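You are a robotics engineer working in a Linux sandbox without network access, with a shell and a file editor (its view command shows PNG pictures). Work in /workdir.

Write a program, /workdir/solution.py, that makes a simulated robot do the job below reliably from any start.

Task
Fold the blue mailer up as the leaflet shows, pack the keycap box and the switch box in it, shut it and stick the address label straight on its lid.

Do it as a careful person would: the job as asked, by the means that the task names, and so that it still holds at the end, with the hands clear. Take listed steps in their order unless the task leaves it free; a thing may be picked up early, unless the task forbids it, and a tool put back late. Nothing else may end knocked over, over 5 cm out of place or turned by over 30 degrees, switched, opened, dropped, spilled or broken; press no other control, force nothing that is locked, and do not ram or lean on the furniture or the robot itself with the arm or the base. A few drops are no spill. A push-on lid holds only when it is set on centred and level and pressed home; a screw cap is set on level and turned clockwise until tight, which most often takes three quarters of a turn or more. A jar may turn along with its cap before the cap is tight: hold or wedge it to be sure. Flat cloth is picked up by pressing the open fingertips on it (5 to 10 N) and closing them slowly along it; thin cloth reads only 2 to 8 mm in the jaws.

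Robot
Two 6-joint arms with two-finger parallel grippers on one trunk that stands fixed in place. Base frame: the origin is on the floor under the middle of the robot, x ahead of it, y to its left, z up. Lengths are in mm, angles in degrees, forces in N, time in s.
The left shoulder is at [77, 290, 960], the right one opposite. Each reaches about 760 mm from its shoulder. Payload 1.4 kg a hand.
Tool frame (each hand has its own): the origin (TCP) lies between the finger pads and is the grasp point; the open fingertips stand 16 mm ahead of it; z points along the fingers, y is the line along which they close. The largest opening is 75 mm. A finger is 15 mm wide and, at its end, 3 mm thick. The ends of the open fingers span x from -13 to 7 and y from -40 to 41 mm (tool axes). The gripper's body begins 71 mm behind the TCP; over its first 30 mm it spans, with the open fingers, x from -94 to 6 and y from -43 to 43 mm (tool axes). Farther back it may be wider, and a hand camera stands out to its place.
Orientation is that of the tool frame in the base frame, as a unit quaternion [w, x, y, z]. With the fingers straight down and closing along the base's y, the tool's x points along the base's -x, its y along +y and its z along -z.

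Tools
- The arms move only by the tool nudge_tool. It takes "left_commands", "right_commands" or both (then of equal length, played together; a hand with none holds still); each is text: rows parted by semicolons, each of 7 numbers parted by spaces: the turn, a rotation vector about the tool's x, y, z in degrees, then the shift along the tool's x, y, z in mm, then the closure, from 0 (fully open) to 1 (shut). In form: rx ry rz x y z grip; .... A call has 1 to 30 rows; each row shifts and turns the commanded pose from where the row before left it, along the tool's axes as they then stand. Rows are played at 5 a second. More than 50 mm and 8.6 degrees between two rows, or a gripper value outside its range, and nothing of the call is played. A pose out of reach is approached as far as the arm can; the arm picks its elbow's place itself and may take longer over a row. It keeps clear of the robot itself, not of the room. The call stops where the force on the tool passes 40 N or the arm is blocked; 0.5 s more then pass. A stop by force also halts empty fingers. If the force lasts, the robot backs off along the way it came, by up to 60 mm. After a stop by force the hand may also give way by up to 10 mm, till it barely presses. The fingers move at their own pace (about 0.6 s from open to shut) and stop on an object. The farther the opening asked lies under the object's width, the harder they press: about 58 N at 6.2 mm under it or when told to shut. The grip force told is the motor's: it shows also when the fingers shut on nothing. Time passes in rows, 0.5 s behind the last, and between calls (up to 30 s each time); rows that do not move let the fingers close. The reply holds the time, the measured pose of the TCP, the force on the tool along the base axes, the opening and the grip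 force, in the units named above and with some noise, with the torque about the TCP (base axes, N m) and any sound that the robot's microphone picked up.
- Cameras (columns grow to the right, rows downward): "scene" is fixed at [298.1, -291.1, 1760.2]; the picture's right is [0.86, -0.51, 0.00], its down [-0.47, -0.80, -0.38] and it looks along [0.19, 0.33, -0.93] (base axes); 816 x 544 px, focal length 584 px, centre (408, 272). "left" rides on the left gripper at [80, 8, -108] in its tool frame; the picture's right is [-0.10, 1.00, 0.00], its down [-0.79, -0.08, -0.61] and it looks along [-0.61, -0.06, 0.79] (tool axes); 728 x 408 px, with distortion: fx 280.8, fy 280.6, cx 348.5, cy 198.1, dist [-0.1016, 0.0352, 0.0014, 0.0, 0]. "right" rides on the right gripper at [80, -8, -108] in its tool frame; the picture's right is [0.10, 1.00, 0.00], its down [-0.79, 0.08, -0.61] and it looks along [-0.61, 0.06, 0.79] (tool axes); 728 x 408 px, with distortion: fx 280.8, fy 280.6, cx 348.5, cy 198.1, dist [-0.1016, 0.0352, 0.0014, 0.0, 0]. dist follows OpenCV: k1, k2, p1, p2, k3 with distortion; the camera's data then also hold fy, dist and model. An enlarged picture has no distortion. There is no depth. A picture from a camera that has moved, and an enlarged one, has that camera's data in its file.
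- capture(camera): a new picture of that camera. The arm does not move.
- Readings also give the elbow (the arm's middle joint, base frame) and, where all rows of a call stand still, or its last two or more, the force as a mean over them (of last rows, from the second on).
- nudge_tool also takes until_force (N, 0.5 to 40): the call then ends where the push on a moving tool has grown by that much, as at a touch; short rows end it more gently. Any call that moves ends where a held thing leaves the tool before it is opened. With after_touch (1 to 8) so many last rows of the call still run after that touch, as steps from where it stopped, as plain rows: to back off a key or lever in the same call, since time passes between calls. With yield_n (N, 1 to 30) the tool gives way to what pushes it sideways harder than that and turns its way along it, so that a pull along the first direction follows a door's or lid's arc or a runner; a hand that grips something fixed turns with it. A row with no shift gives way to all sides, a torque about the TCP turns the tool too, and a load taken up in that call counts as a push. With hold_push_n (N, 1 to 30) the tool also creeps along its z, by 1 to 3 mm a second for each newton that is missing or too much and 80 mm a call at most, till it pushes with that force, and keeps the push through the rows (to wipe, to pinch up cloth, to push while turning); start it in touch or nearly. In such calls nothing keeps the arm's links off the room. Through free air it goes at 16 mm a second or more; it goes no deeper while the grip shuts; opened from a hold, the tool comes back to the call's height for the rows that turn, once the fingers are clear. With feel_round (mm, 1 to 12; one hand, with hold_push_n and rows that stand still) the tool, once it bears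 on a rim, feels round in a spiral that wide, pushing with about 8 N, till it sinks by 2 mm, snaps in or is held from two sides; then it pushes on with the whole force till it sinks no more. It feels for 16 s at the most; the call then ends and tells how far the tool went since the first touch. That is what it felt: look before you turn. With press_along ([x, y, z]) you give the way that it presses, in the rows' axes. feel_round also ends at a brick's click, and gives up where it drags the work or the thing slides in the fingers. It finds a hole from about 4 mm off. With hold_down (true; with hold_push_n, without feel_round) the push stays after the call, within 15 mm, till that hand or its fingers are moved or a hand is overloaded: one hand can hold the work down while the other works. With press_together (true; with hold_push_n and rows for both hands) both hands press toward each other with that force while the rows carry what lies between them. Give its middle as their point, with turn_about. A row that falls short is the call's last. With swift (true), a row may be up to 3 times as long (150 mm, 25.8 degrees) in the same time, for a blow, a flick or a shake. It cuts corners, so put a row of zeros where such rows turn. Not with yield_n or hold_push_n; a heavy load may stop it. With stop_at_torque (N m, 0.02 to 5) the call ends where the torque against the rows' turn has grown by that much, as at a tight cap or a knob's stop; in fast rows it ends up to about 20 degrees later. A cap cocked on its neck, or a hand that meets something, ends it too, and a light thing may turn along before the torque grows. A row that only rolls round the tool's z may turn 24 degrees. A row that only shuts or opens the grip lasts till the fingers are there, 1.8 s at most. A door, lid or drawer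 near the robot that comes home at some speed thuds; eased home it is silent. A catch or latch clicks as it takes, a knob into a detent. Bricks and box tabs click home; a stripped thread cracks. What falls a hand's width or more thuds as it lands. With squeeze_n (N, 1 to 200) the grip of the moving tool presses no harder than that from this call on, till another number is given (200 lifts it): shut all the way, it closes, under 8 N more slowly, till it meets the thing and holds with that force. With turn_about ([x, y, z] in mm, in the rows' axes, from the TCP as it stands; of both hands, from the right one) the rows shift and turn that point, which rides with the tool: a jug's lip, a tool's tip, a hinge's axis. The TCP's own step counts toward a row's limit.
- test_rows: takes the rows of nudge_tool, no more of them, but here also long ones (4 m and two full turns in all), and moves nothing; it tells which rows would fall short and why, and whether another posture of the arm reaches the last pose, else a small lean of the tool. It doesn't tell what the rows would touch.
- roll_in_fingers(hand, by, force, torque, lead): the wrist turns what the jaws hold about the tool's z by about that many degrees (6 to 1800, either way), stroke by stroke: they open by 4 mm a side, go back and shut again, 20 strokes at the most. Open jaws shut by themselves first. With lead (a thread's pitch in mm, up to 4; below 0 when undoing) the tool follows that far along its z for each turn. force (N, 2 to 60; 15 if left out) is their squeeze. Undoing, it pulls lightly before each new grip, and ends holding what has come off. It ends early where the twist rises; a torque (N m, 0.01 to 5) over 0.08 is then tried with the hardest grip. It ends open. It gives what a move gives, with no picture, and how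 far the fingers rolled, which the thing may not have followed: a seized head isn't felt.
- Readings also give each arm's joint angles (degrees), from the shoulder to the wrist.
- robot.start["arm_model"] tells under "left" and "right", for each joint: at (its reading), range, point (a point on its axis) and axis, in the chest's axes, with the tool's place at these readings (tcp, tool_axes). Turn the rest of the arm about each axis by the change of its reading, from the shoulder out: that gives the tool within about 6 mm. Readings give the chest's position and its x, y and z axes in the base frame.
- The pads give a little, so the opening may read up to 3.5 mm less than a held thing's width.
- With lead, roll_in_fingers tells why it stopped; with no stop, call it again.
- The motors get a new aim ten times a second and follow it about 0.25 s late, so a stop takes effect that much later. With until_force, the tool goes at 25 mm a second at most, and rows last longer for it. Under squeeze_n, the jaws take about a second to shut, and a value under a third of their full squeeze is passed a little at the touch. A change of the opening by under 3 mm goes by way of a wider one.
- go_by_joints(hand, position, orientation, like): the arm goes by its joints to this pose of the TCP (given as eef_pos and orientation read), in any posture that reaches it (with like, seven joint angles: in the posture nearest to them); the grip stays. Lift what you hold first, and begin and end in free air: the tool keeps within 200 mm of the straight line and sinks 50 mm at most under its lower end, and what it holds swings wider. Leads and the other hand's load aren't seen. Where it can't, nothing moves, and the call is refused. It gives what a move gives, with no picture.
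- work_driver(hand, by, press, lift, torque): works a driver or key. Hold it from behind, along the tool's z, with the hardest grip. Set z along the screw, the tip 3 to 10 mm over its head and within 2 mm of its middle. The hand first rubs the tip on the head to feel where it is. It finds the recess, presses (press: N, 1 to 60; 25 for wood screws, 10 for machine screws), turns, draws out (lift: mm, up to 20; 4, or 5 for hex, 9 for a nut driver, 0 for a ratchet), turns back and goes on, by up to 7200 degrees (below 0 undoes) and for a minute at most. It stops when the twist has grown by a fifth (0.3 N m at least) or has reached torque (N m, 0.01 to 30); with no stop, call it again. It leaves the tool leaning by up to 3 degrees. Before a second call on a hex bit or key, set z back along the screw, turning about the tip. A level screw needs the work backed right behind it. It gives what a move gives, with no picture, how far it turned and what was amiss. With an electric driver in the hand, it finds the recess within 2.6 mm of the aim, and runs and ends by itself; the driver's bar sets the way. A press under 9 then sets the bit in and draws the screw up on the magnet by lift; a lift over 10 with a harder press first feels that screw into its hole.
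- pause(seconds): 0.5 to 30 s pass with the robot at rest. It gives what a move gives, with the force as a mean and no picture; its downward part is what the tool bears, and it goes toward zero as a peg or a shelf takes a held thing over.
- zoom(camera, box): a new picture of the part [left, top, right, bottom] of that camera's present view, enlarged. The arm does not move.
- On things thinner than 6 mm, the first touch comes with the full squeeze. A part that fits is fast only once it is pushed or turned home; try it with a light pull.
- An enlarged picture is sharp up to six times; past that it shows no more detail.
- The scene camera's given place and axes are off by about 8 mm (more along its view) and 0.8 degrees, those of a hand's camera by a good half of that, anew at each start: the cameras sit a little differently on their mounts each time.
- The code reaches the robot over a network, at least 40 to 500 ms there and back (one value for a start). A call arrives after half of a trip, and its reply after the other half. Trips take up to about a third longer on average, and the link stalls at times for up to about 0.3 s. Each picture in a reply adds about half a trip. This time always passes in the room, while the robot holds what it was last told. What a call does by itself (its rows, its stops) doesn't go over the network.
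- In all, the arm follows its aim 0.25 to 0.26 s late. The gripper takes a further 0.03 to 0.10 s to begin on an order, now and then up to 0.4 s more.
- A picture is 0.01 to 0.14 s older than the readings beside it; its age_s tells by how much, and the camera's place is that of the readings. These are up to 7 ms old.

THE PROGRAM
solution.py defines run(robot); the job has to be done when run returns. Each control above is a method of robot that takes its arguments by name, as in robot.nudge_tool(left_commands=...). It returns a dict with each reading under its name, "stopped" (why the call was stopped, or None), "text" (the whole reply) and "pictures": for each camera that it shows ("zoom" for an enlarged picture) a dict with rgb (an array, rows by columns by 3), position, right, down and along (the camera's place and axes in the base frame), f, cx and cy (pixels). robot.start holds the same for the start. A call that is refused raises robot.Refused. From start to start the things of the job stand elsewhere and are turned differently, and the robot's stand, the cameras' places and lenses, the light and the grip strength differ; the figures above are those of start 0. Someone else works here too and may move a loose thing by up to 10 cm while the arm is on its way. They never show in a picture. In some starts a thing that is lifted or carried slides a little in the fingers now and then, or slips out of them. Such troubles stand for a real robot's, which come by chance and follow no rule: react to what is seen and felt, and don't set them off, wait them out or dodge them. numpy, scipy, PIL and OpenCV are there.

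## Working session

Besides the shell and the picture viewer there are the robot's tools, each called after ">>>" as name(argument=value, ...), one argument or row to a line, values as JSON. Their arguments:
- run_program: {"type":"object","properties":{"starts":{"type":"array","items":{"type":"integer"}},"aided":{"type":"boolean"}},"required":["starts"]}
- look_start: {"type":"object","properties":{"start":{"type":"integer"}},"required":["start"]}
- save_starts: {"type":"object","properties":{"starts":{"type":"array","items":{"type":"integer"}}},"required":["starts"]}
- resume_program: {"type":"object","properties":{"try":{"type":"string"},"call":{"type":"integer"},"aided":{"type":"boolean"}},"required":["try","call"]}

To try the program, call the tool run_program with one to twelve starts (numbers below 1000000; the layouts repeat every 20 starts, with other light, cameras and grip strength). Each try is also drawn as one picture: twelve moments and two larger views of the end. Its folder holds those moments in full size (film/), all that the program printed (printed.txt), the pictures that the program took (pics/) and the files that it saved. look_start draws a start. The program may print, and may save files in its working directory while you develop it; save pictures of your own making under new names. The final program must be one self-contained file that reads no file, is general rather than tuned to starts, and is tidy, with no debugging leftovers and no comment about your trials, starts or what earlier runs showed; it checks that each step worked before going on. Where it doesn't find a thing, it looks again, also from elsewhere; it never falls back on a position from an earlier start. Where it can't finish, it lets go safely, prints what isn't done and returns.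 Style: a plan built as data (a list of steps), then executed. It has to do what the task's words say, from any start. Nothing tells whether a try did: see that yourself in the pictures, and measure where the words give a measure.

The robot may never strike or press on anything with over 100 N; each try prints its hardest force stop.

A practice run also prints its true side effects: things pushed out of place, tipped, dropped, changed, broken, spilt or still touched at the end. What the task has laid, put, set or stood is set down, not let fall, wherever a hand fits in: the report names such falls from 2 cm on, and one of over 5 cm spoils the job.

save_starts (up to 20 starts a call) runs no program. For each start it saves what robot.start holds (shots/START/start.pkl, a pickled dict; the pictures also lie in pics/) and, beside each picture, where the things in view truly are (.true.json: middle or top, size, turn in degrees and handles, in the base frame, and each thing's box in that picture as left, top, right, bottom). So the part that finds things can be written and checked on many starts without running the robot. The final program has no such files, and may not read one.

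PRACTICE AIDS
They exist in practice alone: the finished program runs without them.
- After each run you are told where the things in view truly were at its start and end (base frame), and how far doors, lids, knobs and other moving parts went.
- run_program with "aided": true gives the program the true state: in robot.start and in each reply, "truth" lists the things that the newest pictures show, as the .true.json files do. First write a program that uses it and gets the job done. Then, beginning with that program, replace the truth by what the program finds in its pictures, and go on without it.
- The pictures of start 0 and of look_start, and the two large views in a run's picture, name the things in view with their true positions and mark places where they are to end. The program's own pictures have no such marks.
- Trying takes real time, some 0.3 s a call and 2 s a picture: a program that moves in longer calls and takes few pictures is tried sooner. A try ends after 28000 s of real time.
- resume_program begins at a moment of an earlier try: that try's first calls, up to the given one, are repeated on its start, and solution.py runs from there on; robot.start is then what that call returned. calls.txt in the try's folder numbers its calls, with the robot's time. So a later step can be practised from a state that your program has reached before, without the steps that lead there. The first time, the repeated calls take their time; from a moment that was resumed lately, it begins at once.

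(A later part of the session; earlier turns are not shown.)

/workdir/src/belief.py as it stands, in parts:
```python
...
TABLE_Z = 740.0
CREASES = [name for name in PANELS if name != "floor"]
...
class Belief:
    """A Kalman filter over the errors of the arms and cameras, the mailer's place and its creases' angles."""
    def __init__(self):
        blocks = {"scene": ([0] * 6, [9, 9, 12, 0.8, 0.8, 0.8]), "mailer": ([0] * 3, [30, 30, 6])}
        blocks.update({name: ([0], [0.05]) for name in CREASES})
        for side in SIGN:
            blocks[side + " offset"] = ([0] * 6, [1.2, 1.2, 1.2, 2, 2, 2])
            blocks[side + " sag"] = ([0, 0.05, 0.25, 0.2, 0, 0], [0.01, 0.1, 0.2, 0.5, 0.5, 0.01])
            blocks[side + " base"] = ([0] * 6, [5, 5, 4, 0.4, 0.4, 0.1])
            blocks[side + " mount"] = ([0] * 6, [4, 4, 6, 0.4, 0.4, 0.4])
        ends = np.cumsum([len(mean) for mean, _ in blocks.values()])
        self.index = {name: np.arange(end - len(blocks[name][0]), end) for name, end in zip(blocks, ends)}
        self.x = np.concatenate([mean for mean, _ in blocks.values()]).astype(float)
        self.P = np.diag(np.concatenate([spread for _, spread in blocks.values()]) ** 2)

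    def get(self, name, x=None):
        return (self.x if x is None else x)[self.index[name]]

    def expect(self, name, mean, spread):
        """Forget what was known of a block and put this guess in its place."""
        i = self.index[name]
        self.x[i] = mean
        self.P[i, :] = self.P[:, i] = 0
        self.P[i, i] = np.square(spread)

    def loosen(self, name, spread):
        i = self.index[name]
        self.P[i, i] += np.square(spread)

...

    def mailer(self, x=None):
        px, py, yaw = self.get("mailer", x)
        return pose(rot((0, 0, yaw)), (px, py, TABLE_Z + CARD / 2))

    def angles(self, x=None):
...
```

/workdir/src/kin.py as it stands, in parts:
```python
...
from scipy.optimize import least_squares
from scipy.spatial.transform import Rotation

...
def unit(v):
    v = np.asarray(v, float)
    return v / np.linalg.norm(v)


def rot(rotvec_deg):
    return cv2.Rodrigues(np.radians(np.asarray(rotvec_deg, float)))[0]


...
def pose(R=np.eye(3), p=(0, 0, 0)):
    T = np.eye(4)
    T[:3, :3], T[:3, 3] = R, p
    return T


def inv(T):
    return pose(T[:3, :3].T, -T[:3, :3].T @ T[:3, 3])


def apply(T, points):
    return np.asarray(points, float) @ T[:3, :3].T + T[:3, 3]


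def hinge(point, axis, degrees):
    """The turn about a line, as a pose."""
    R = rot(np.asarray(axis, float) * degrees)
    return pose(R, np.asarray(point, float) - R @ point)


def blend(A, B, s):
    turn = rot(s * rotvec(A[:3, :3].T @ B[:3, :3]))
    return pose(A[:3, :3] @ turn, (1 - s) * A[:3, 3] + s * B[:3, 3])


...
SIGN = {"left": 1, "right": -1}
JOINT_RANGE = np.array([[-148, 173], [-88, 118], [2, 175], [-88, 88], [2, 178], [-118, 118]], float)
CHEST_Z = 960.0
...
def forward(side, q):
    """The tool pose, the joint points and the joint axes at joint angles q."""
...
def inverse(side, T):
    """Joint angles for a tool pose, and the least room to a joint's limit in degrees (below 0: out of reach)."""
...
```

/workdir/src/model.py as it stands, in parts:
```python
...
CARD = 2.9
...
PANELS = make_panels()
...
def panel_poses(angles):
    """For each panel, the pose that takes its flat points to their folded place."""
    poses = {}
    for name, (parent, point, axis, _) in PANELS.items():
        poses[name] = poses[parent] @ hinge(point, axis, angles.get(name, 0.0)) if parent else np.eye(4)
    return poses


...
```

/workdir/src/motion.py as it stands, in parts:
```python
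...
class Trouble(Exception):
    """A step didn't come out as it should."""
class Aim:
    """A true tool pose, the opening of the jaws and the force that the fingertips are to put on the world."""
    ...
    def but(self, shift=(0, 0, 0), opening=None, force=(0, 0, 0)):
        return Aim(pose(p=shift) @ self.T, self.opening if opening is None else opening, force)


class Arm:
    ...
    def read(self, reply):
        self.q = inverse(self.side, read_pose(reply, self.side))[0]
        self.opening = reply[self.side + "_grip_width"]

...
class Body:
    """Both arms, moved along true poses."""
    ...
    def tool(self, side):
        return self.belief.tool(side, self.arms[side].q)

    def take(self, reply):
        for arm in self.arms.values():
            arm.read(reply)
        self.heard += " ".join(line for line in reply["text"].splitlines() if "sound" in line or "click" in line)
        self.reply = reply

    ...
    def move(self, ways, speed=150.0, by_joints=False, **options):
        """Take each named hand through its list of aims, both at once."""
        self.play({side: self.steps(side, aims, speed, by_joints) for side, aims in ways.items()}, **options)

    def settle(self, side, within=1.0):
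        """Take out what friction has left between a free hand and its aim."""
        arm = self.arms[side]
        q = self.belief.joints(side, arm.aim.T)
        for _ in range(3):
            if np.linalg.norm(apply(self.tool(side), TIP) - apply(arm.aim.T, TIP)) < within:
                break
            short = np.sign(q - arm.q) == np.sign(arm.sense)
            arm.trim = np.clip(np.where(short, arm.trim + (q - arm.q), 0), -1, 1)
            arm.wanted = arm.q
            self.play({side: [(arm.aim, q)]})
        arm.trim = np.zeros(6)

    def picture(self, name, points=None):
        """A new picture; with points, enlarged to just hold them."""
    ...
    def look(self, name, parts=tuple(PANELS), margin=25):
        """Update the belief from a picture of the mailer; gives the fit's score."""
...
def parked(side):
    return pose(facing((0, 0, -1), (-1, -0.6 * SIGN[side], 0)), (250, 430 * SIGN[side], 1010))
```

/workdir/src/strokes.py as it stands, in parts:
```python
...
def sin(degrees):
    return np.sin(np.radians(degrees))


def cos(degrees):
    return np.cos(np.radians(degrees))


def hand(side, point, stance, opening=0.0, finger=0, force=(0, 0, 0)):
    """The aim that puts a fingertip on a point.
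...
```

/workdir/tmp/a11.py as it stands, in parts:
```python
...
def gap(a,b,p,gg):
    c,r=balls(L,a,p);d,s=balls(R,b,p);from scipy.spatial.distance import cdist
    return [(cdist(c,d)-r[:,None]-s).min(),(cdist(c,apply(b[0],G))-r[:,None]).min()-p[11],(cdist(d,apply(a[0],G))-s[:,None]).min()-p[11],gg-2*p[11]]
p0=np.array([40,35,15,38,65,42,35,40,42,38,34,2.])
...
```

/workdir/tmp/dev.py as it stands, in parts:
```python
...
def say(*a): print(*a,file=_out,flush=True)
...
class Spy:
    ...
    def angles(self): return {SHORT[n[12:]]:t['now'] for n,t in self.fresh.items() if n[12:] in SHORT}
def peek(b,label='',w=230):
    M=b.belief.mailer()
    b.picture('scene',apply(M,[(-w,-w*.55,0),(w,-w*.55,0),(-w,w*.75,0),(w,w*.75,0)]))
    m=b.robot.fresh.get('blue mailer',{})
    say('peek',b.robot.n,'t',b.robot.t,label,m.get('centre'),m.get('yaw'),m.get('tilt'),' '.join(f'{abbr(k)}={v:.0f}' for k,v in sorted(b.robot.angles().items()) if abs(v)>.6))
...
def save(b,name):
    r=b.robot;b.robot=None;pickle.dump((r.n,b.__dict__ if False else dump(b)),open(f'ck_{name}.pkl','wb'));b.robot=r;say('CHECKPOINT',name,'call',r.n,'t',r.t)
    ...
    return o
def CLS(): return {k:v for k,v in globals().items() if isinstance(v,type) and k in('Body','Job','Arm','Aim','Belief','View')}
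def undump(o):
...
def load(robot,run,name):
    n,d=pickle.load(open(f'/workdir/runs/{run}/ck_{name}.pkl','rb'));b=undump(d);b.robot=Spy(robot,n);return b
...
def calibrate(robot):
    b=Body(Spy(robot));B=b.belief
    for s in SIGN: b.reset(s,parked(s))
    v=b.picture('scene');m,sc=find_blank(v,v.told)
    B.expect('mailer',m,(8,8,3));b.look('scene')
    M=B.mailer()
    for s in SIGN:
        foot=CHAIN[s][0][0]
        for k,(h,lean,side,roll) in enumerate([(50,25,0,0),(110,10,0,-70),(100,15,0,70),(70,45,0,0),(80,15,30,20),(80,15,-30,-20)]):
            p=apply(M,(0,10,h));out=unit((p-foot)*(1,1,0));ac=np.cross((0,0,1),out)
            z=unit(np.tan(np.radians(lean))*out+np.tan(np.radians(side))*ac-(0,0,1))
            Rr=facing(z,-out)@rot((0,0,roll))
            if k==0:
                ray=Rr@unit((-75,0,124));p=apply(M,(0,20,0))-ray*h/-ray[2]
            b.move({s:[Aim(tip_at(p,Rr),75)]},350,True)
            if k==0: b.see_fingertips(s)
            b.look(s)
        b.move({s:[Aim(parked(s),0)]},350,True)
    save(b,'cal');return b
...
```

```bash
cd /workdir && cat > src/room.py <<'E'


# ---------------------------------------------------------------- keeping clear

class Block:
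    """A box-shaped thing: the pose of its middle and its size."""

    def __init__(self, T, size):
        self.T, self.size = T, np.asarray(size, float)

    def distance(self, points):
        beyond = np.abs(apply(inv(self.T), points)) - self.size / 2
        return np.linalg.norm(np.maximum(beyond, 0), axis=-1) + np.minimum(beyond.max(-1), 0)


TABLE = Block(pose(p=(500, 0, TABLE_Z - 100)), (2000, 2000, 200))
TRUNK = [Block(pose(p=(0, 0, 840)), (322, 800, 120)), Block(pose(p=(-40, 0, 1300)), (90, 90, 900))]


def panel_blocks(T, angles):
    blocks = []
    for name, P in panel_poses(angles).items():
        low, high = np.min(PANELS[name][3], 0), np.max(PANELS[name][3], 0)
        blocks.append(Block(T @ P @ pose(p=(*(low + high) / 2, 0)), (*(high - low), CARD)))
    return blocks


def make_hand():
    """Balls that fill the hand: x, y, z, radius, and the way they move as the jaws open."""
    finger = [(2, -6, 2, 2), (10, -14, 2, 3), (19, -22, 2.5, 4), (28, -30, 3.3, 4), (37, -38, 5, 4), (47, -47, 7.5, 4), (64, -88, 11.5, 5)]
    balls = [(x, s * r, 16 - back, r, s) for back, end, r, count in finger for x in np.linspace(end + r, 6 - r, count) for s in (-1, 1)]
    balls += [(x, y, z, 14, 0) for x in (-82, -57, -31, -6) for y in (-31, 0, 31) for z in (-72, -90)]
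    balls += [(x, 0, -104, 10, 0) for x in (20, 40, 60)] + [(81, 0, -109, 21, 0)] + [(-44, 0, z, 31, 0) for z in (-115, -140, -166)]
    return np.array(balls, float)


HAND = make_hand()
RADII = np.r_[HAND[:, 3], 54, 37, 34, [35] * 7]


def arm_balls(side, q, opening):
    """The middles of the balls that fill a hand, its wrist and its forearm."""
    T, at, along = forward(side, q)
    fore, out = unit(at[3] - at[2]), along[4] * SIGN[side]
    hand_balls = apply(T, HAND[:, :3] + np.outer(HAND[:, 4], (0, opening / 2, 0)))
    wrist = [at[3], at[4] + 61 * out, at[3] + 0.18 * (at[4] - at[3]) + 36 * out]
    return np.r_[hand_balls, wrist, at[3] + np.outer(np.arange(40, 221, 30), 0.14 * np.cross(fore, along[2]) - fore)]


def clearance(balls, blocks, other=None):
    """The least gap from an arm's balls to the blocks and to the other arm's balls."""
    gaps = [(block.distance(balls) - RADII).min(-1) for block in blocks]
    if other is not None:
        gaps.append(((cdist(balls.reshape(-1, 3), other) - RADII).min(-1).reshape(balls.shape[:-1]) - RADII).min(-1) - 10)
    return np.min(gaps, 0)


def route(side, start, end, openings, blocks, other):
    """Joint angles to pass on a clear way from start to end; None if no such way is found."""
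    gap = lambda q: min(clearance(arm_balls(side, q, opening), blocks, other) for opening in openings)
    least = min(gap(start), gap(end), 18) - 3

    def clear(a, b):
        shares = np.linspace(0, 1, int(np.abs(b - a).max() / 2.5) + 2)
        ways = ([arm_balls(side, a + s * (b - a), opening) for s in part for opening in openings] for part in (shares[::4], shares))
        return all(clearance(np.array(way), blocks, other).min() > least for way in ways)

    if clear(start, end):
        return [end]
    random = np.random.default_rng(0)
    trees = [[start]], [[end]]
    for attempt in range(400):
        grown, far = trees[attempt % 2], trees[1 - attempt % 2]
        branch, spread = grown[random.integers(len(grown))], min(25 + attempt, 90)
        T = blend(forward(side, branch[-1])[0], forward(side, far[0][0])[0], max(0, random.uniform(-0.5, 0.6)))
        shift = spread * (random.normal(size=3) * 0.8 + (-0.2, 0.5 * SIGN[side], 0.9))
        q, margin = inverse(side, pose(p=shift) @ T @ pose(rot(random.normal(size=3) * spread / 8)))
        if margin < 5 or gap(q) < least + 8 or not clear(branch[-1], q):
            continue
        grown.append(branch + [q])
        for meeting in sorted(far, key=lambda way: np.abs(way[-1] - q).max() + 15 * len(way))[:3]:
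            if clear(q, meeting[-1]):
                return (grown[-1] + meeting[::-1])[::1 - 2 * (attempt % 2)][1:]
    return None
E
python3 - <<'E'
import re
s=open('src/kin.py').read()
s=s.replace("from scipy.spatial.transform","from scipy.spatial.distance import cdist\nfrom scipy.spatial.transform");open('src/kin.py','w').write(s)
s=open('src/belief.py').read()
s=s.replace("for name in CREASES})\n        for side","for name in CREASES + [\"tipped\"]})\n        for side")
s=s.replace('''    def mailer(self, x=None):
        px, py, yaw = self.get("mailer", x)
        return pose(rot((0, 0, yaw)), (px, py, TABLE_Z + CARD / 2))
''','''    def frame(self, x=None):
        """The pose of the mailer's floor when it lies on the table."""
        px, py, yaw = self.get("mailer", x)
        return pose(rot((0, 0, yaw)), (px, py, TABLE_Z + CARD / 2))

    def mailer(self, x=None):
        """The pose of the floor, which may be tipped up about its back edge."""
        return self.frame(x) @ hinge(*PANELS["back"][1:3], -self.get("tipped", x)[0])
''');open('src/belief.py','w').write(s)
s=open('src/motion.py').read()
s=s.replace('''    def settle(self''','''    def balls(self, side, aim=None):
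        aim = aim or self.arms[side].aim
        return arm_balls(side, inverse(side, aim.T)[0], aim.opening)

    def travel(self, side, aim, blocks, speed=300.0):
        """Take a hand to an aim through free air, round the blocks and the other arm."""
        now = self.arms[side].aim
        way = route(side, inverse(side, now.T)[0], inverse(side, aim.T)[0], {now.opening, aim.opening},
                    [TABLE] + TRUNK + blocks, self.balls(OTHER[side]))
        if way is None:
            raise Trouble(f"there is no clear way for the {side} hand")
        stops = [Aim(forward(side, q)[0], aim.opening) for q in way[:-1] for _ in range(2)]
        self.move({side: stops + [aim]}, speed, by_joints=True)

    def settle(self''');open('src/motion.py','w').write(s)
s=open('src/kin.py').read()
s=s.replace('JOINT_RANGE =','OTHER = {"left": "right", "right": "left"}\nJOINT_RANGE =',1);open('src/kin.py','w').write(s)
E
cat > src/job.py <<'E'


# ---------------------------------------------------------------- working at the mailer

class Bench(Body):
    """The robot at its table: moves that are given in the mailer's frame and keep clear of what stands there."""

    def __init__(self, robot):
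        super().__init__(robot)
        self.things = {}

    def placed(self, aim, frame=None):
        frame = self.belief.frame() if frame is None else frame
        return Aim(frame @ aim.T, aim.opening, frame[:3, :3] @ aim.force)

    def blocks(self):
        return list(self.things.values()) + panel_blocks(self.belief.mailer(), self.belief.angles())

    def margin(self, side, aims, partner=None, frame=None):
        """How much room (mm or degrees) a stroke has to the arm's limits, the things and the other hand's aim."""
        other = partner and self.balls(OTHER[side], self.placed(partner, frame))
        aims = [self.placed(aim, frame) for aim in aims]
        gaps = clearance(np.array([self.balls(side, aim) for aim in aims]), TRUNK + list(self.things.values()), other)
        return min(gaps.min(), min(inverse(side, aim.T)[1] for aim in aims) - 4)

    def reach(self, side, aim):
        self.travel(side, self.placed(aim), self.blocks())

    def stroke(self, side, aims, speed=80.0):
        self.move({side: [self.placed(aim) for aim in aims]}, speed)

    def hold(self, side, aim, force=14.0, above=25.0):
        """Press on the card; aim puts the fingertips on its upper face."""
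        self.reach(side, aim.but((0, 0, above)))
        self.stroke(side, [aim.but((0, 0, 8)), aim.but((0, 0, 1.5)), aim.but((0, 0, 1.5), force=(0, 0, -force))])

    def release(self, side, above=25.0):
        aim = self.arms[side].aim
        self.move({side: [aim.but(), aim.but((0, 0, above))]})

    def park(self, side):
        self.travel(side, Aim(parked(side), self.arms[side].aim.opening), self.blocks())

    def wait(self, seconds):
        self.take(self.robot.pause(seconds=seconds))
E
echo kin.py model.py vision.py find.py belief.py room.py motion.py strokes.py job.py > src/ORDER
python3 - <<'E'
s=open('tmp/dev.py').read()
s=s.replace("'Body','Job'","'Body','Bench','Block','Job'").replace("b.belief.mailer()","b.belief.frame()").replace("b=Body(Spy","b=Bench(Spy")
s+='''
def true_things(b):
    for n in('keycap box','switch box','label feeder','address label'):
        t=b.robot.truth.get(n)
        if t: b.things[n]=Block(pose(rot((0,0,t['yaw'])),t['centre']),t['size'])
def sync(b,label='',w=200):
    peek(b,label,w)
    for k,v in b.robot.angles().items(): b.belief.expect(k,v,1)
def upgrade(b):
    o=b.belief;n=Belief();ix=np.concatenate([n.index[k] for k in o.index]);n.x[ix]=o.x;n.P[np.ix_(ix,ix)]=o.P;b.belief=n;b.__class__=Bench;b.things={}
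    import json
    for t in json.load(open('/workdir/shots/10/pics/000_scene.true.json'))['things']: b.robot.truth.setdefault(t['name'],t)
    true_things(b);return b
'''
open('tmp/dev.py','w').write(s)
E
cat > tmp/e16.py <<'E'

def edge(al,be,r=56.6): return np.array([50.5-101*cos(al)-r*cos(al+be),101*sin(al)+r*sin(al+be)])
def run(robot):
    b=upgrade(load(robot,'026_start10','h'));B=b.belief
    y0=edge(0,0)[0];Q=4
    F=lambda y,z,d=0,p=0,t=5,w=54,ln=0,x=55:hand(R,(x,y,z),(90,-t,ln),w,-1,(0,p,-d))
    H=hand(L,(55,105,1.5),(90,0,26),70)
    say(b.margin(R,[F(-92,60)],H))
    b.release(R);b.park(R);b.hold(L,H);b.reach(R,F(y0-7,15));save(b,'h')
    b.stroke(R,[F(y0-7,1),F(y0-7,-2,1.5),F(y0,-2,1.5,1.5),F(y0+1,-2,1.5,3.5)],40);p=low(b,R);dy=p[1]-1.4-y0
    way=[F(y0+dy,-2,1.5,Q),F(y0+dy,0,0,Q)]
    for al in(6,12,16,20):
        y,z=edge(al,.37*al);way.append(F(y+dy,z-1.5,Q*sin(1.2*al)-min(al/18,.8),Q*cos(1.2*al)))
    b.stroke(R,way,40);say(p,y+dy,z,low(b,R));peek(b,w=180)
    b.stroke(R,[F(y-5,z),F(y-25,z+5)]);peek(b,w=180);save(b,'s2')
    if b.robot.fresh['blue mailer']['tilt']<1: return
    b.stroke(R,[F(y0-10,3,t=16,ln=10,w=70)],100);b.stroke(R,[F(y0+2,3,0,2,16,70,10),F(y0+4,20,0,2,16,70,10)],60)
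    for al,t,ln,w,r in[(25,20,20,60,54),(45,25,25,50,50),(70,35,25,30,42),(90,40,25,20,42)]:
        y,z=edge(al,.3*al,r);b.stroke(R,[F(y,z-8*(al<50),-.7*cos(al),.7*sin(al)+(al<50),t,w,ln)]);say(y,z,low(b,R));peek(b,al,w=180)
    wait(b,5)
    y,z=edge(40,10,60);b.stroke(R,[F(y,z,0,0,30,20,25,60),F(y-20,z,0,0,10,20,25,100)],100);peek(b,w=180);save(b,'s3')
E
./mk tmp/e16.py
```

```text
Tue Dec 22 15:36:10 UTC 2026
```

>>> resume_program(
  try="026_start10",
  call=72,
  aided=true,
)

```text
start 10: the program ran to its end; ended at 167 s after 23 calls; force stops 0; side effects: post box back is still touched; post box lid is still touched; picture: runs/033_start10/film.png
truly, at the start (base frame, mm): blue mailer middle [302.0, 50.0, 741.0], turned -88.0 degrees; keycap box middle [575.0, 260.0, 748.0], turned -105.0 degrees; blue mailer inside top [306.0, 50.0, 743.0], turned -88.0 degrees; switch box middle [386.0, -183.0, 748.0], turned -41.0 degrees; address label middle [466.0, -133.0, 815.0], turned -86.0 degrees; blue mailer left back ear middle [377.0, 151.0, 741.0], turned to 0.0 degrees (shut 90.0, open 0.0); blue mailer left wall top middle [298.0, 191.0, 741.0], turned to -0.0 degrees (shut 90.0, open 0.0); blue mailer left outer wall middle [299.0, 159.0, 741.0], turned to -0.0 degrees (shut 90.0, open 0.0); blue mailer left inner wall middle [297.0, 222.0, 741.0], turned to -0.0 degrees (shut 90.0, open 0.0); blue mailer right inner wall middle [307.0, -121.0, 741.0], turned to -0.0 degrees (shut 90.0, open 0.0); blue mailer right wall top middle [306.0, -90.0, 741.0], turned to -0.0 degrees (shut 90.0, open 0.0); label feeder middle [509.0, -130.0, 777.0], turned -86.0 degrees; blue mailer left lid wing middle [456.0, 145.0, 741.0],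 turned to 0.0 degrees (shut 90.0, open 0.0); blue mailer right outer wall middle [305.0, -59.0, 741.0], turned to -0.0 degrees (shut 90.0, open 0.0); blue mailer right back ear middle [383.0, -46.0, 741.0], turned to 0.0 degrees (shut 90.0, open 0.0); blue mailer left front ear middle [222.0, 147.0, 741.0], turned to -0.0 degrees (shut 90.0, open 0.0)
truly, at the end (base frame, mm): blue mailer middle [351.0, 58.0, 742.0], turned -93.0 degrees; keycap box middle [575.0, 260.0, 748.0], turned -105.0 degrees; blue mailer inside top [355.0, 58.0, 743.0], turned -93.0 degrees; switch box middle [386.0, -183.0, 748.0], turned -41.0 degrees; address label middle [466.0, -133.0, 815.0], turned -86.0 degrees; blue mailer left back ear middle [433.0, 153.0, 742.0], turned to 0.3 degrees (shut 90.0, open 0.0); blue mailer left lid wing middle [512.0, 140.0, 742.0], turned to 0.3 degrees (shut 90.0, open 0.0); blue mailer back wall middle [430.0, 54.0, 741.0], turned to 0.5 degrees (shut 90.0, open 0.0); blue mailer lid middle [507.0, 50.0, 741.0], turned to 0.0 degrees (shut 90.0, open 0.0); blue mailer left outer wall middle [356.0, 167.0, 742.0], turned to 0.2 degrees (shut 90.0, open 0.0); blue mailer right front ear middle [269.0, -37.0, 743.0], turned to 0.4 degrees (shut 90.0, open 0.0); blue mailer left wall top middle [358.0, 199.0, 742.0], turned to -0.0 degrees (shut 90.0, open 0.0); blue mailer tuck flap middle [581.0, 47.0, 742.0], turned to 0.1 degrees (shut 90.0, open 0.0); blue mailer right outer wall middle [345.0, -51.0, 742.0], turned to -0.0 degrees (shut 90.0, open 0.0); blue mailer left inner wall middle [359.0, 230.0, 742.0], turned to -0.0 degrees (shut 90.0, open 0.0); blue mailer right wall top middle [344.0, -83.0, 742.0], turned to -0.1 degrees (shut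 90.0, open 0.0)
truly, parts that move: blue mailer left back ear turns from 90 (shut) to 0 (open) degrees: 0 at the start, 0 to 0.3 on the way, 0.3 at the end; blue mailer left wall top turns from 90 (shut) to 0 (open) degrees: -0 at the start, -0 to -0 on the way, -0 at the end; blue mailer left outer wall turns from 90 (shut) to 0 (open) degrees: -0 at the start, -0 to 0.2 on the way, 0.2 at the end; blue mailer left inner wall turns from 90 (shut) to 0 (open) degrees: -0 at the start, -0 to -0 on the way, -0 at the end; blue mailer right inner wall turns from 90 (shut) to 0 (open) degrees: -0 at the start, -0 to -0 on the way, -0 at the end; blue mailer right wall top turns from 90 (shut) to 0 (open) degrees: -0 at the start, -0.1 to -0 on the way, -0.1 at the end; blue mailer left lid wing turns from 90 (shut) to 0 (open) degrees: 0 at the start, 0 to 0.3 on the way, 0.3 at the end; blue mailer right outer wall turns from 90 (shut) to 0 (open) degrees: -0 at the start, -0 to 0.3 on the way, -0 at the end
```

```bash
cd /workdir && ./last 6 3 500
```

```text
runs/033_start10
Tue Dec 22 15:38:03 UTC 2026
35.88326910201413
CHECKPOINT h call 77 t 134.5
[  50.2 -102.6   -1.5] -91.53468307921027 60.591342294658546 [ 51.  -78.7  56.5]
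peek 80 t 139.7  [351.0, 58.0, 742.0] -93.0 1 
peek 82 t 141.7  [351.0, 58.0, 742.0] -93.0 1 
CHECKPOINT s2 call 82 t 141.7
-86.58022456459747 71.69862328653913 [ 57.8 -77.8  64.4]
peek 86 t 149.1 25 [351.0, 58.0, 742.0] -93.0 1 
-47.04271313563875 114.0497931175459 [ 57.9 -36.8 107.3]
peek 88 t 151.9 45 [351.0, 58.0, 742.0] -93.0 1 
16.688966594473353 136.90255789594517 [ 60.6  21.9 138.1]
peek 90 t 154.2 70 [351.0, 58.0, 742.0] -93.0 1 
69.56760098906095 138.42227401591146 [ 61.3  74.2 138. ]
peek 92 t 156.2 90 [351.0, 58.0, 742.0] -93.0 1 
peek 95 t 165.9  [351.0, 58.0, 742.0] -93.0 1 
CHECKPOINT s3 call 95 t 165.9
```

```bash
cd /workdir && cat > tmp/e15.py <<'E'

def edge(al,be,r=56.6): return np.array([50.5-101*cos(al)-r*cos(al+be),101*sin(al)+r*sin(al+be)])
def near(b,side):
    T=inv(b.belief.frame())@b.tool(side);w=b.arms[side].opening
    P=apply(T,[(0,s*w/2,16) for s in(-1,1)]);return P[P[:,1].argmin()],np.degrees(np.arcsin(T[2,:2]))
def meas(b,l):
    b.picture('scene',apply(b.belief.frame(),[(-150,-120,0),(150,-120,0),(-150,120,0),(150,120,0)]));a=b.robot.angles()
    al,be=a.get('back',np.nan),a.get('front');e=edge(al,be or al*.37);p,o=near(b,R)
    say(l,'al',al,'be',be,'finger',p,'f-e',p[1:]-e,'lean,tilt',o,'lag',inverse(R,b.arms[R].told)[0]-b.arms[R].q);return al
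def run(robot):
    b=load(robot,'033_start10','h');B=b.belief
    y0=edge(0,0)[0]
    for Q,rel,k,W in[(4,5,0,54),(4.5,5,.7,54),(6.5,5,0,54)]:
        F=lambda y,z,d=0,p=0,t=rel,w=W,ln=0,x=55:hand(R,(x,y,z),(90,-t,ln),w,-1,(0,p,-d))
        b.stroke(R,[F(y0-7,12)],200)
        b.stroke(R,[F(y0-7,1),F(y0-7,-2,1.5),F(y0,-2,1.5,1.5),F(y0+1,-2,1.5,3.5)],40);p=near(b,R)[0];meas(b,'touch');dy=p[1]-1.4-y0
        way=[F(y0+dy,-2,1.5,Q),F(y0+dy,0,0,Q)]
        for al in(10,14,17,20,24,28):
            be=min(.37*al,12);y,z=edge(al,be);t=rel-k*1.3*al
            way.append(F(y+dy,z-1.5,Q*sin(1.2*al)-min(al/18,.8),Q*cos(1.2*al),t))
            b.stroke(R,way,40);way=[]
            if meas(b,al)<5: break
        b.stroke(R,[F(y-5,z,t=t),F(y-25,z+10)])
        if meas(b,'end')>2: break
    save(b,'s2')
E
./mk tmp/e15.py
```

```text
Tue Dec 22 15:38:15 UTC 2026
```

>>> resume_program(
  try="033_start10",
  call=77,
  aided=true,
)

```text
start 10: the program ran to its end; ended at 166 s after 28 calls; force stops 0; side effects: post box back is still touched; post box lid is still touched; picture: runs/034_start10/film.png
truly, at the start (base frame, mm): blue mailer middle [302.0, 50.0, 741.0], turned -88.0 degrees; keycap box middle [575.0, 260.0, 748.0], turned -105.0 degrees; blue mailer inside top [306.0, 50.0, 743.0], turned -88.0 degrees; switch box middle [386.0, -183.0, 748.0], turned -41.0 degrees; address label middle [466.0, -133.0, 815.0], turned -86.0 degrees; blue mailer left back ear middle [377.0, 151.0, 741.0], turned to 0.0 degrees (shut 90.0, open 0.0); blue mailer left wall top middle [298.0, 191.0, 741.0], turned to -0.0 degrees (shut 90.0, open 0.0); blue mailer left outer wall middle [299.0, 159.0, 741.0], turned to -0.0 degrees (shut 90.0, open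 0.0); blue mailer left inner wall middle [297.0, 222.0, 741.0], turned to -0.0 degrees (shut 90.0, open 0.0); blue mailer right inner wall middle [307.0, -121.0, 741.0], turned to -0.0 degrees (shut 90.0, open 0.0); blue mailer right wall top middle [306.0, -90.0, 741.0], turned to -0.0 degrees (shut 90.0, open 0.0); label feeder middle [509.0, -130.0, 777.0], turned -86.0 degrees; blue mailer left lid wing middle [456.0, 145.0, 741.0], turned to 0.0 degrees (shut 90.0, open 0.0); blue mailer right outer wall middle [305.0, -59.0, 741.0], turned to -0.0 degrees (shut 90.0, open 0.0); blue mailer right back ear middle [383.0, -46.0, 741.0], turned to 0.0 degrees (shut 90.0, open 0.0); blue mailer left front ear middle [222.0, 147.0, 741.0], turned to -0.0 degrees (shut 90.0, open 0.0)
truly, at the end (base frame, mm): blue mailer middle [351.0, 58.0, 746.0], turned -93.0 degrees; keycap box middle [575.0, 260.0, 748.0], turned -105.0 degrees; blue mailer inside top [355.0, 57.0, 747.0], turned -93.0 degrees; switch box middle [386.0, -183.0, 748.0], turned -41.0 degrees; address label middle [466.0, -133.0, 815.0], turned -86.0 degrees; blue mailer left back ear middle [433.0, 153.0, 742.0], turned to 0.3 degrees (shut 90.0, open 0.0); blue mailer left lid wing middle [512.0, 140.0, 742.0], turned to 0.3 degrees (shut 90.0, open 0.0); blue mailer back wall middle [430.0, 54.0, 741.0], turned to 4.5 degrees (shut 90.0, open 0.0); blue mailer lid middle [507.0, 51.0, 741.0], turned to 0.0 degrees (shut 90.0, open 0.0); blue mailer right front ear middle [270.0, -38.0, 752.0], turned to 0.4 degrees (shut 90.0, open 0.0); blue mailer front wall middle [273.0, 61.0, 752.0], turned to 0.4 degrees (shut 90.0, open 0.0); blue mailer left outer wall middle [356.0, 166.0, 746.0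], turned to 0.7 degrees (shut 90.0, open 0.0); blue mailer left wall top middle [358.0, 198.0, 746.0], turned to -0.0 degrees (shut 90.0, open 0.0); blue mailer tuck flap middle [581.0, 47.0, 742.0], turned to 0.1 degrees (shut 90.0, open 0.0); blue mailer right outer wall middle [346.0, -51.0, 746.0], turned to 0.1 degrees (shut 90.0, open 0.0); blue mailer left inner wall middle [359.0, 229.0, 746.0], turned to -0.0 degrees (shut 90.0, open 0.0)
truly, parts that move: blue mailer left back ear turns from 90 (shut) to 0 (open) degrees: 0 at the start, 0 to 0.3 on the way, 0.3 at the end; blue mailer left wall top turns from 90 (shut) to 0 (open) degrees: -0 at the start, -0 to -0 on the way, -0 at the end; blue mailer left outer wall turns from 90 (shut) to 0 (open) degrees: -0 at the start, -0 to 1.5 on the way, 0.7 at the end; blue mailer left inner wall turns from 90 (shut) to 0 (open) degrees: -0 at the start, -0 to -0 on the way, -0 at the end; blue mailer right inner wall turns from 90 (shut) to 0 (open) degrees: -0 at the start, -0 to -0 on the way, -0 at the end; blue mailer right wall top turns from 90 (shut) to 0 (open) degrees: -0 at the start, -0.1 to -0 on the way, -0.1 at the end; blue mailer left lid wing turns from 90 (shut) to 0 (open) degrees: 0 at the start, 0 to 0.3 on the way, 0.3 at the end; blue mailer right outer wall turns from 90 (shut) to 0 (open) degrees: -0 at the start, -0 to 0.3 on the way, 0.1 at the end
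```

```bash
cd /workdir && ./last 6 3 500
```

```text
runs/034_start10
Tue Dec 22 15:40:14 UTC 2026
touch al -0.0 be 0.2 finger [  55.9 -102.7   -1.9] f-e [ 4.4 -2.1] lean,tilt [ 0.2 -5.8] lag [-0.9  1.  -0.9 -1.8  2.5 -1.1]
10 al 8.9 be 3.0 finger [ 57.5 -99.3  26.3] f-e [ 5.3 -1. ] lean,tilt [ 0.6 -5.5] lag [-1.1 -1.2 -1.3 -1.8  3.1 -1.3]
14 al 12.6 be 4.5 finger [ 57.9 -96.9  37.7] f-e [ 5.3 -1. ] lean,tilt [ 0.6 -5.2] lag [-1.  -1.2 -1.4 -1.7  3.2 -1.4]
17 al 0.2 be 0.1 finger [ 55.5 -78.8  50.6] f-e [28.3 49.9] lean,tilt [ 0.  -7.7] lag [-0.1 -1.  -0.4 -1.   1.1 -0.7]
end al 0.2 be 0.1 finger [  57.  -121.1   60.4] f-e [-14.   59.7] lean,tilt [ 0.5 -5.6] lag [ 0.3 -0.7  0.1  0.8 -0.2  0.5]
touch al 0.2 be 0.1 finger [  57.4 -102.    -1.8] f-e [ 5.1 -2.5] lean,tilt [ 0.6 -6.1] lag [-0.9  0.9 -0.9 -2.   2.  -0.9]
10 al 9.9 be 3.5 finger [ 58.6 -98.8  27.5] f-e [ 5.3 -2.9] lean,tilt [0.5 3.7] lag [-1.1  0.6 -1.8 -2.5  2.8 -1.2]
14 al 13.4 be 5.0 finger [ 58.8 -96.1  38.5] f-e [ 5.4 -2.7] lean,tilt [0.9 7.4] lag [-1.2  0.3 -1.4 -3.   2.6 -1.2]
17 al 16.4 be 5.7 finger [ 58.9 -93.2  47.1] f-e [ 5.6 -2.7] lean,tilt [ 0.7 10.4] lag [-1.   0.4 -1.4 -3.1  2.7 -1. ]
20 al 20.0 be 5.7 finger [ 59.4 -89.8  56.4] f-e [ 5.6 -2.6] lean,tilt [ 1.1 13. ] lag [-1.1  0.4 -1.2 -3.5  2.3 -1.1]
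24 al 22.8 be 5.7 finger [ 59.4 -86.8  63.6] f-e [ 5.5 -2.5] lean,tilt [ 1.3 15.7] lag [-1.6  1.1 -2.7 -2.1  1.3 -1.7]
28 al 22.8 be 5.7 finger [ 59.4 -86.7  63.7] f-e [ 5.7 -2.4] lean,tilt [ 1.3 15.7] lag [-3.3  4.3 -9.4  4.2 -1.4 -4. ]
end al 4.5 be 0.4 finger [  54.7 -116.2   76.5] f-e [-9.6 63.8] lean,tilt [ 0.3 -9.3] lag [-2.7 -0.  -4.5  5.  -3.7 -2.4]
CHECKPOINT s2 call 105 t 165.7
```

```bash
cd /workdir && cat > tmp/e18.py <<'E'

def edge(al,be,r=56.6): return np.array([50.5-101*cos(al)-r*cos(al+be),101*sin(al)+r*sin(al+be)])
def run(robot):
    b=load(robot,'034_start10','s2');B=b.belief
    y0=edge(0,0)[0]
    F=lambda y,z,d=0,p=0,t=5,w=54,ln=0,x=55:hand(R,(x,y,z),(90,-t,ln),w,-1,(0,p,-d))
    b.stroke(R,[F(y0-10,20,t=16,ln=10,w=70),F(y0-10,2,t=16,ln=10,w=70)],150);b.stroke(R,[F(y0+4,2,0,2,16,70,10),F(y0+6,20,0,2,16,70,10)],60)
    for al,t,ln,w,r in[(25,20,20,60,54),(45,25,25,50,50),(70,35,25,30,42),(92,40,25,20,42)]:
        y,z=edge(al,.2*al,r);b.stroke(R,[F(y,z-8*(al<50),-.7*cos(al),.7*sin(al)+(al<50),t,w,ln)])
        if al>30: say(y,z,low(b,R));peek(b,al,w=180)
    wait(b,5);peek(b,w=180)
    y,z=edge(40,10,60);b.stroke(R,[F(y,z,0,0,30,20,25,60),F(y-20,z,0,0,10,20,25,100)],100);sync(b);B.expect('tipped',b.robot.fresh['blue mailer']['tilt'],1);B.expect('back',B.get('tipped'),1);save(b,'s3')
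    b.park(R);b.release(L)
    H=hand(L,(25,38,1.5),(90,5,22))
    b.hold(L,H,12,35);B.expect('tipped',0,.05);sync(b);B.loosen('mailer',(4,4,2));say(b.look('scene'),B.get('mailer'));save(b,'s4')
E
./mk tmp/e18.py
```

```text
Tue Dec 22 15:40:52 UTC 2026
```

>>> resume_program(
  try="034_start10",
  call=105,
  aided=true,
)

```text
start 10: the program ran to its end; ended at 198 s after 19 calls; force stops 0; side effects: post box is still touched; picture: runs/035_start10/film.png
truly, at the start (base frame, mm): blue mailer middle [302.0, 50.0, 741.0], turned -88.0 degrees; keycap box middle [575.0, 260.0, 748.0], turned -105.0 degrees; blue mailer inside top [306.0, 50.0, 743.0], turned -88.0 degrees; switch box middle [386.0, -183.0, 748.0], turned -41.0 degrees; address label middle [466.0, -133.0, 815.0], turned -86.0 degrees; blue mailer left back ear middle [377.0, 151.0, 741.0], turned to 0.0 degrees (shut 90.0, open 0.0); blue mailer left wall top middle [298.0, 191.0, 741.0], turned to -0.0 degrees (shut 90.0, open 0.0); blue mailer left outer wall middle [299.0, 159.0, 741.0], turned to -0.0 degrees (shut 90.0, open 0.0); blue mailer left inner wall middle [297.0, 222.0, 741.0], turned to -0.0 degrees (shut 90.0, open 0.0); blue mailer right inner wall middle [307.0, -121.0, 741.0], turned to -0.0 degrees (shut 90.0, open 0.0); blue mailer right wall top middle [306.0, -90.0, 741.0], turned to -0.0 degrees (shut 90.0, open 0.0); label feeder middle [509.0, -130.0, 777.0], turned -86.0 degrees; blue mailer left lid wing middle [456.0, 145.0, 741.0], turned to 0.0 degrees (shut 90.0, open 0.0); blue mailer right outer wall middle [305.0, -59.0, 741.0], turned to -0.0 degrees (shut 90.0, open 0.0); blue mailer right back ear middle [383.0, -46.0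, 741.0], turned to 0.0 degrees (shut 90.0, open 0.0); blue mailer left front ear middle [222.0, 147.0, 741.0], turned to -0.0 degrees (shut 90.0, open 0.0)
truly, at the end (base frame, mm): blue mailer middle [350.0, 57.0, 741.0], turned -92.0 degrees; keycap box middle [575.0, 260.0, 748.0], turned -105.0 degrees; blue mailer inside top [354.0, 57.0, 743.0], turned -92.0 degrees; switch box middle [387.0, -184.0, 748.0], turned -42.0 degrees; address label middle [466.0, -133.0, 815.0], turned -86.0 degrees; blue mailer back wall middle [423.0, 54.0, 760.0], turned to 41.1 degrees (shut 90.0, open 0.0); blue mailer left back ear middle [425.0, 153.0, 759.0], turned to 0.3 degrees (shut 90.0, open 0.0); blue mailer left outer wall middle [355.0, 166.0, 742.0], turned to 0.7 degrees (shut 90.0, open 0.0); blue mailer lid middle [481.0, 52.0, 811.0], turned to 0.3 degrees (shut 90.0, open 0.0); blue mailer left wall top middle [356.0, 198.0, 742.0], turned to -0.0 degrees (shut 90.0, open 0.0); blue mailer left lid wing middle [484.0, 142.0, 811.0], turned to 0.3 degrees (shut 90.0, open 0.0); blue mailer front wall middle [272.0, 60.0, 742.0], turned to 0.9 degrees (shut 90.0, open 0.0); blue mailer left front ear middle [277.0, 159.0, 742.0], turned to 0.1 degrees (shut 90.0, open 0.0); blue mailer right back ear middle [418.0, -44.0, 759.0], turned to 0.1 degrees (shut 90.0, open 0.0); blue mailer left inner wall middle [357.0, 229.0, 742.0], turned to -0.0 degrees (shut 90.0, open 0.0); blue mailer right outer wall middle [346.0, -52.0, 742.0], turned to 0.3 degrees (shut 90.0, open 0.0)
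truly, parts that move: blue mailer left back ear turns from 90 (shut) to 0 (open) degrees: 0 at the start, 0 to 0.3 on the way, 0.3 at the end; blue mailer left wall top turns from 90 (shut) to 0 (open) degrees: -0 at the start, -0 to -0 on the way, -0 at the end; blue mailer left outer wall turns from 90 (shut) to 0 (open) degrees: -0 at the start, -0 to 2.5 on the way, 0.7 at the end; blue mailer left inner wall turns from 90 (shut) to 0 (open) degrees: -0 at the start, -0 to -0 on the way, -0 at the end; blue mailer right inner wall turns from 90 (shut) to 0 (open) degrees: -0 at the start, -0 to -0 on the way, -0 at the end; blue mailer right wall top turns from 90 (shut) to 0 (open) degrees: -0 at the start, -0.1 to -0 on the way, -0.1 at the end; blue mailer left lid wing turns from 90 (shut) to 0 (open) degrees: 0 at the start, 0 to 0.3 on the way, 0.3 at the end; blue mailer right outer wall turns from 90 (shut) to 0 (open) degrees: -0 at the start, -0.2 to 0.3 on the way, 0.3 at the end
```

```bash
cd /workdir && ./last 6 3 500
```

```text
runs/035_start10
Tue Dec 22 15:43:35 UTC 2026
-50.30704751446497 111.86863461858866 [ 60.1 -62.6  89.9]
peek 110 t 173.8 45 [362.0, 57.0, 772.0] -92.0 37 back=37 front=6 LO=2
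11.565770066866003 136.67887430484421 [ 61.1  -2.3 127.6]
peek 112 t 176.0 70 [381.0, 56.0, 788.0] -92.0 65 back=65 front=4 LO=2
68.66487515446883 140.30431708758812 [ 57.2  44.3 131.3]
peek 114 t 178.3 92 [395.0, 55.0, 792.0] -92.0 82 back=82 front=13
peek 116 t 184.6  [396.0, 55.0, 792.0] -92.0 82 back=82 front=13
peek 118 t 188.5  [366.0, 56.0, 777.0] -92.0 43 back=43 front=1 LO=1
CHECKPOINT s3 call 118 t 188.5
peek 123 t 196.9  [350.0, 57.0, 741.0] -92.0 0 back=41 front=1 LO=1
{'floor': (0, 0), 'front': (33, 33), 'back': (0, 0), 'lid': (4, 4), 'tuck': (45, 45), 'left front ear': (16, 16), 'left back ear': (0, 16), 'left wing': (11, 26), 'left outer': (4, 8), 'left top': (1, 2), 'left inner': (
CHECKPOINT s4 call 124 t 196.9
```

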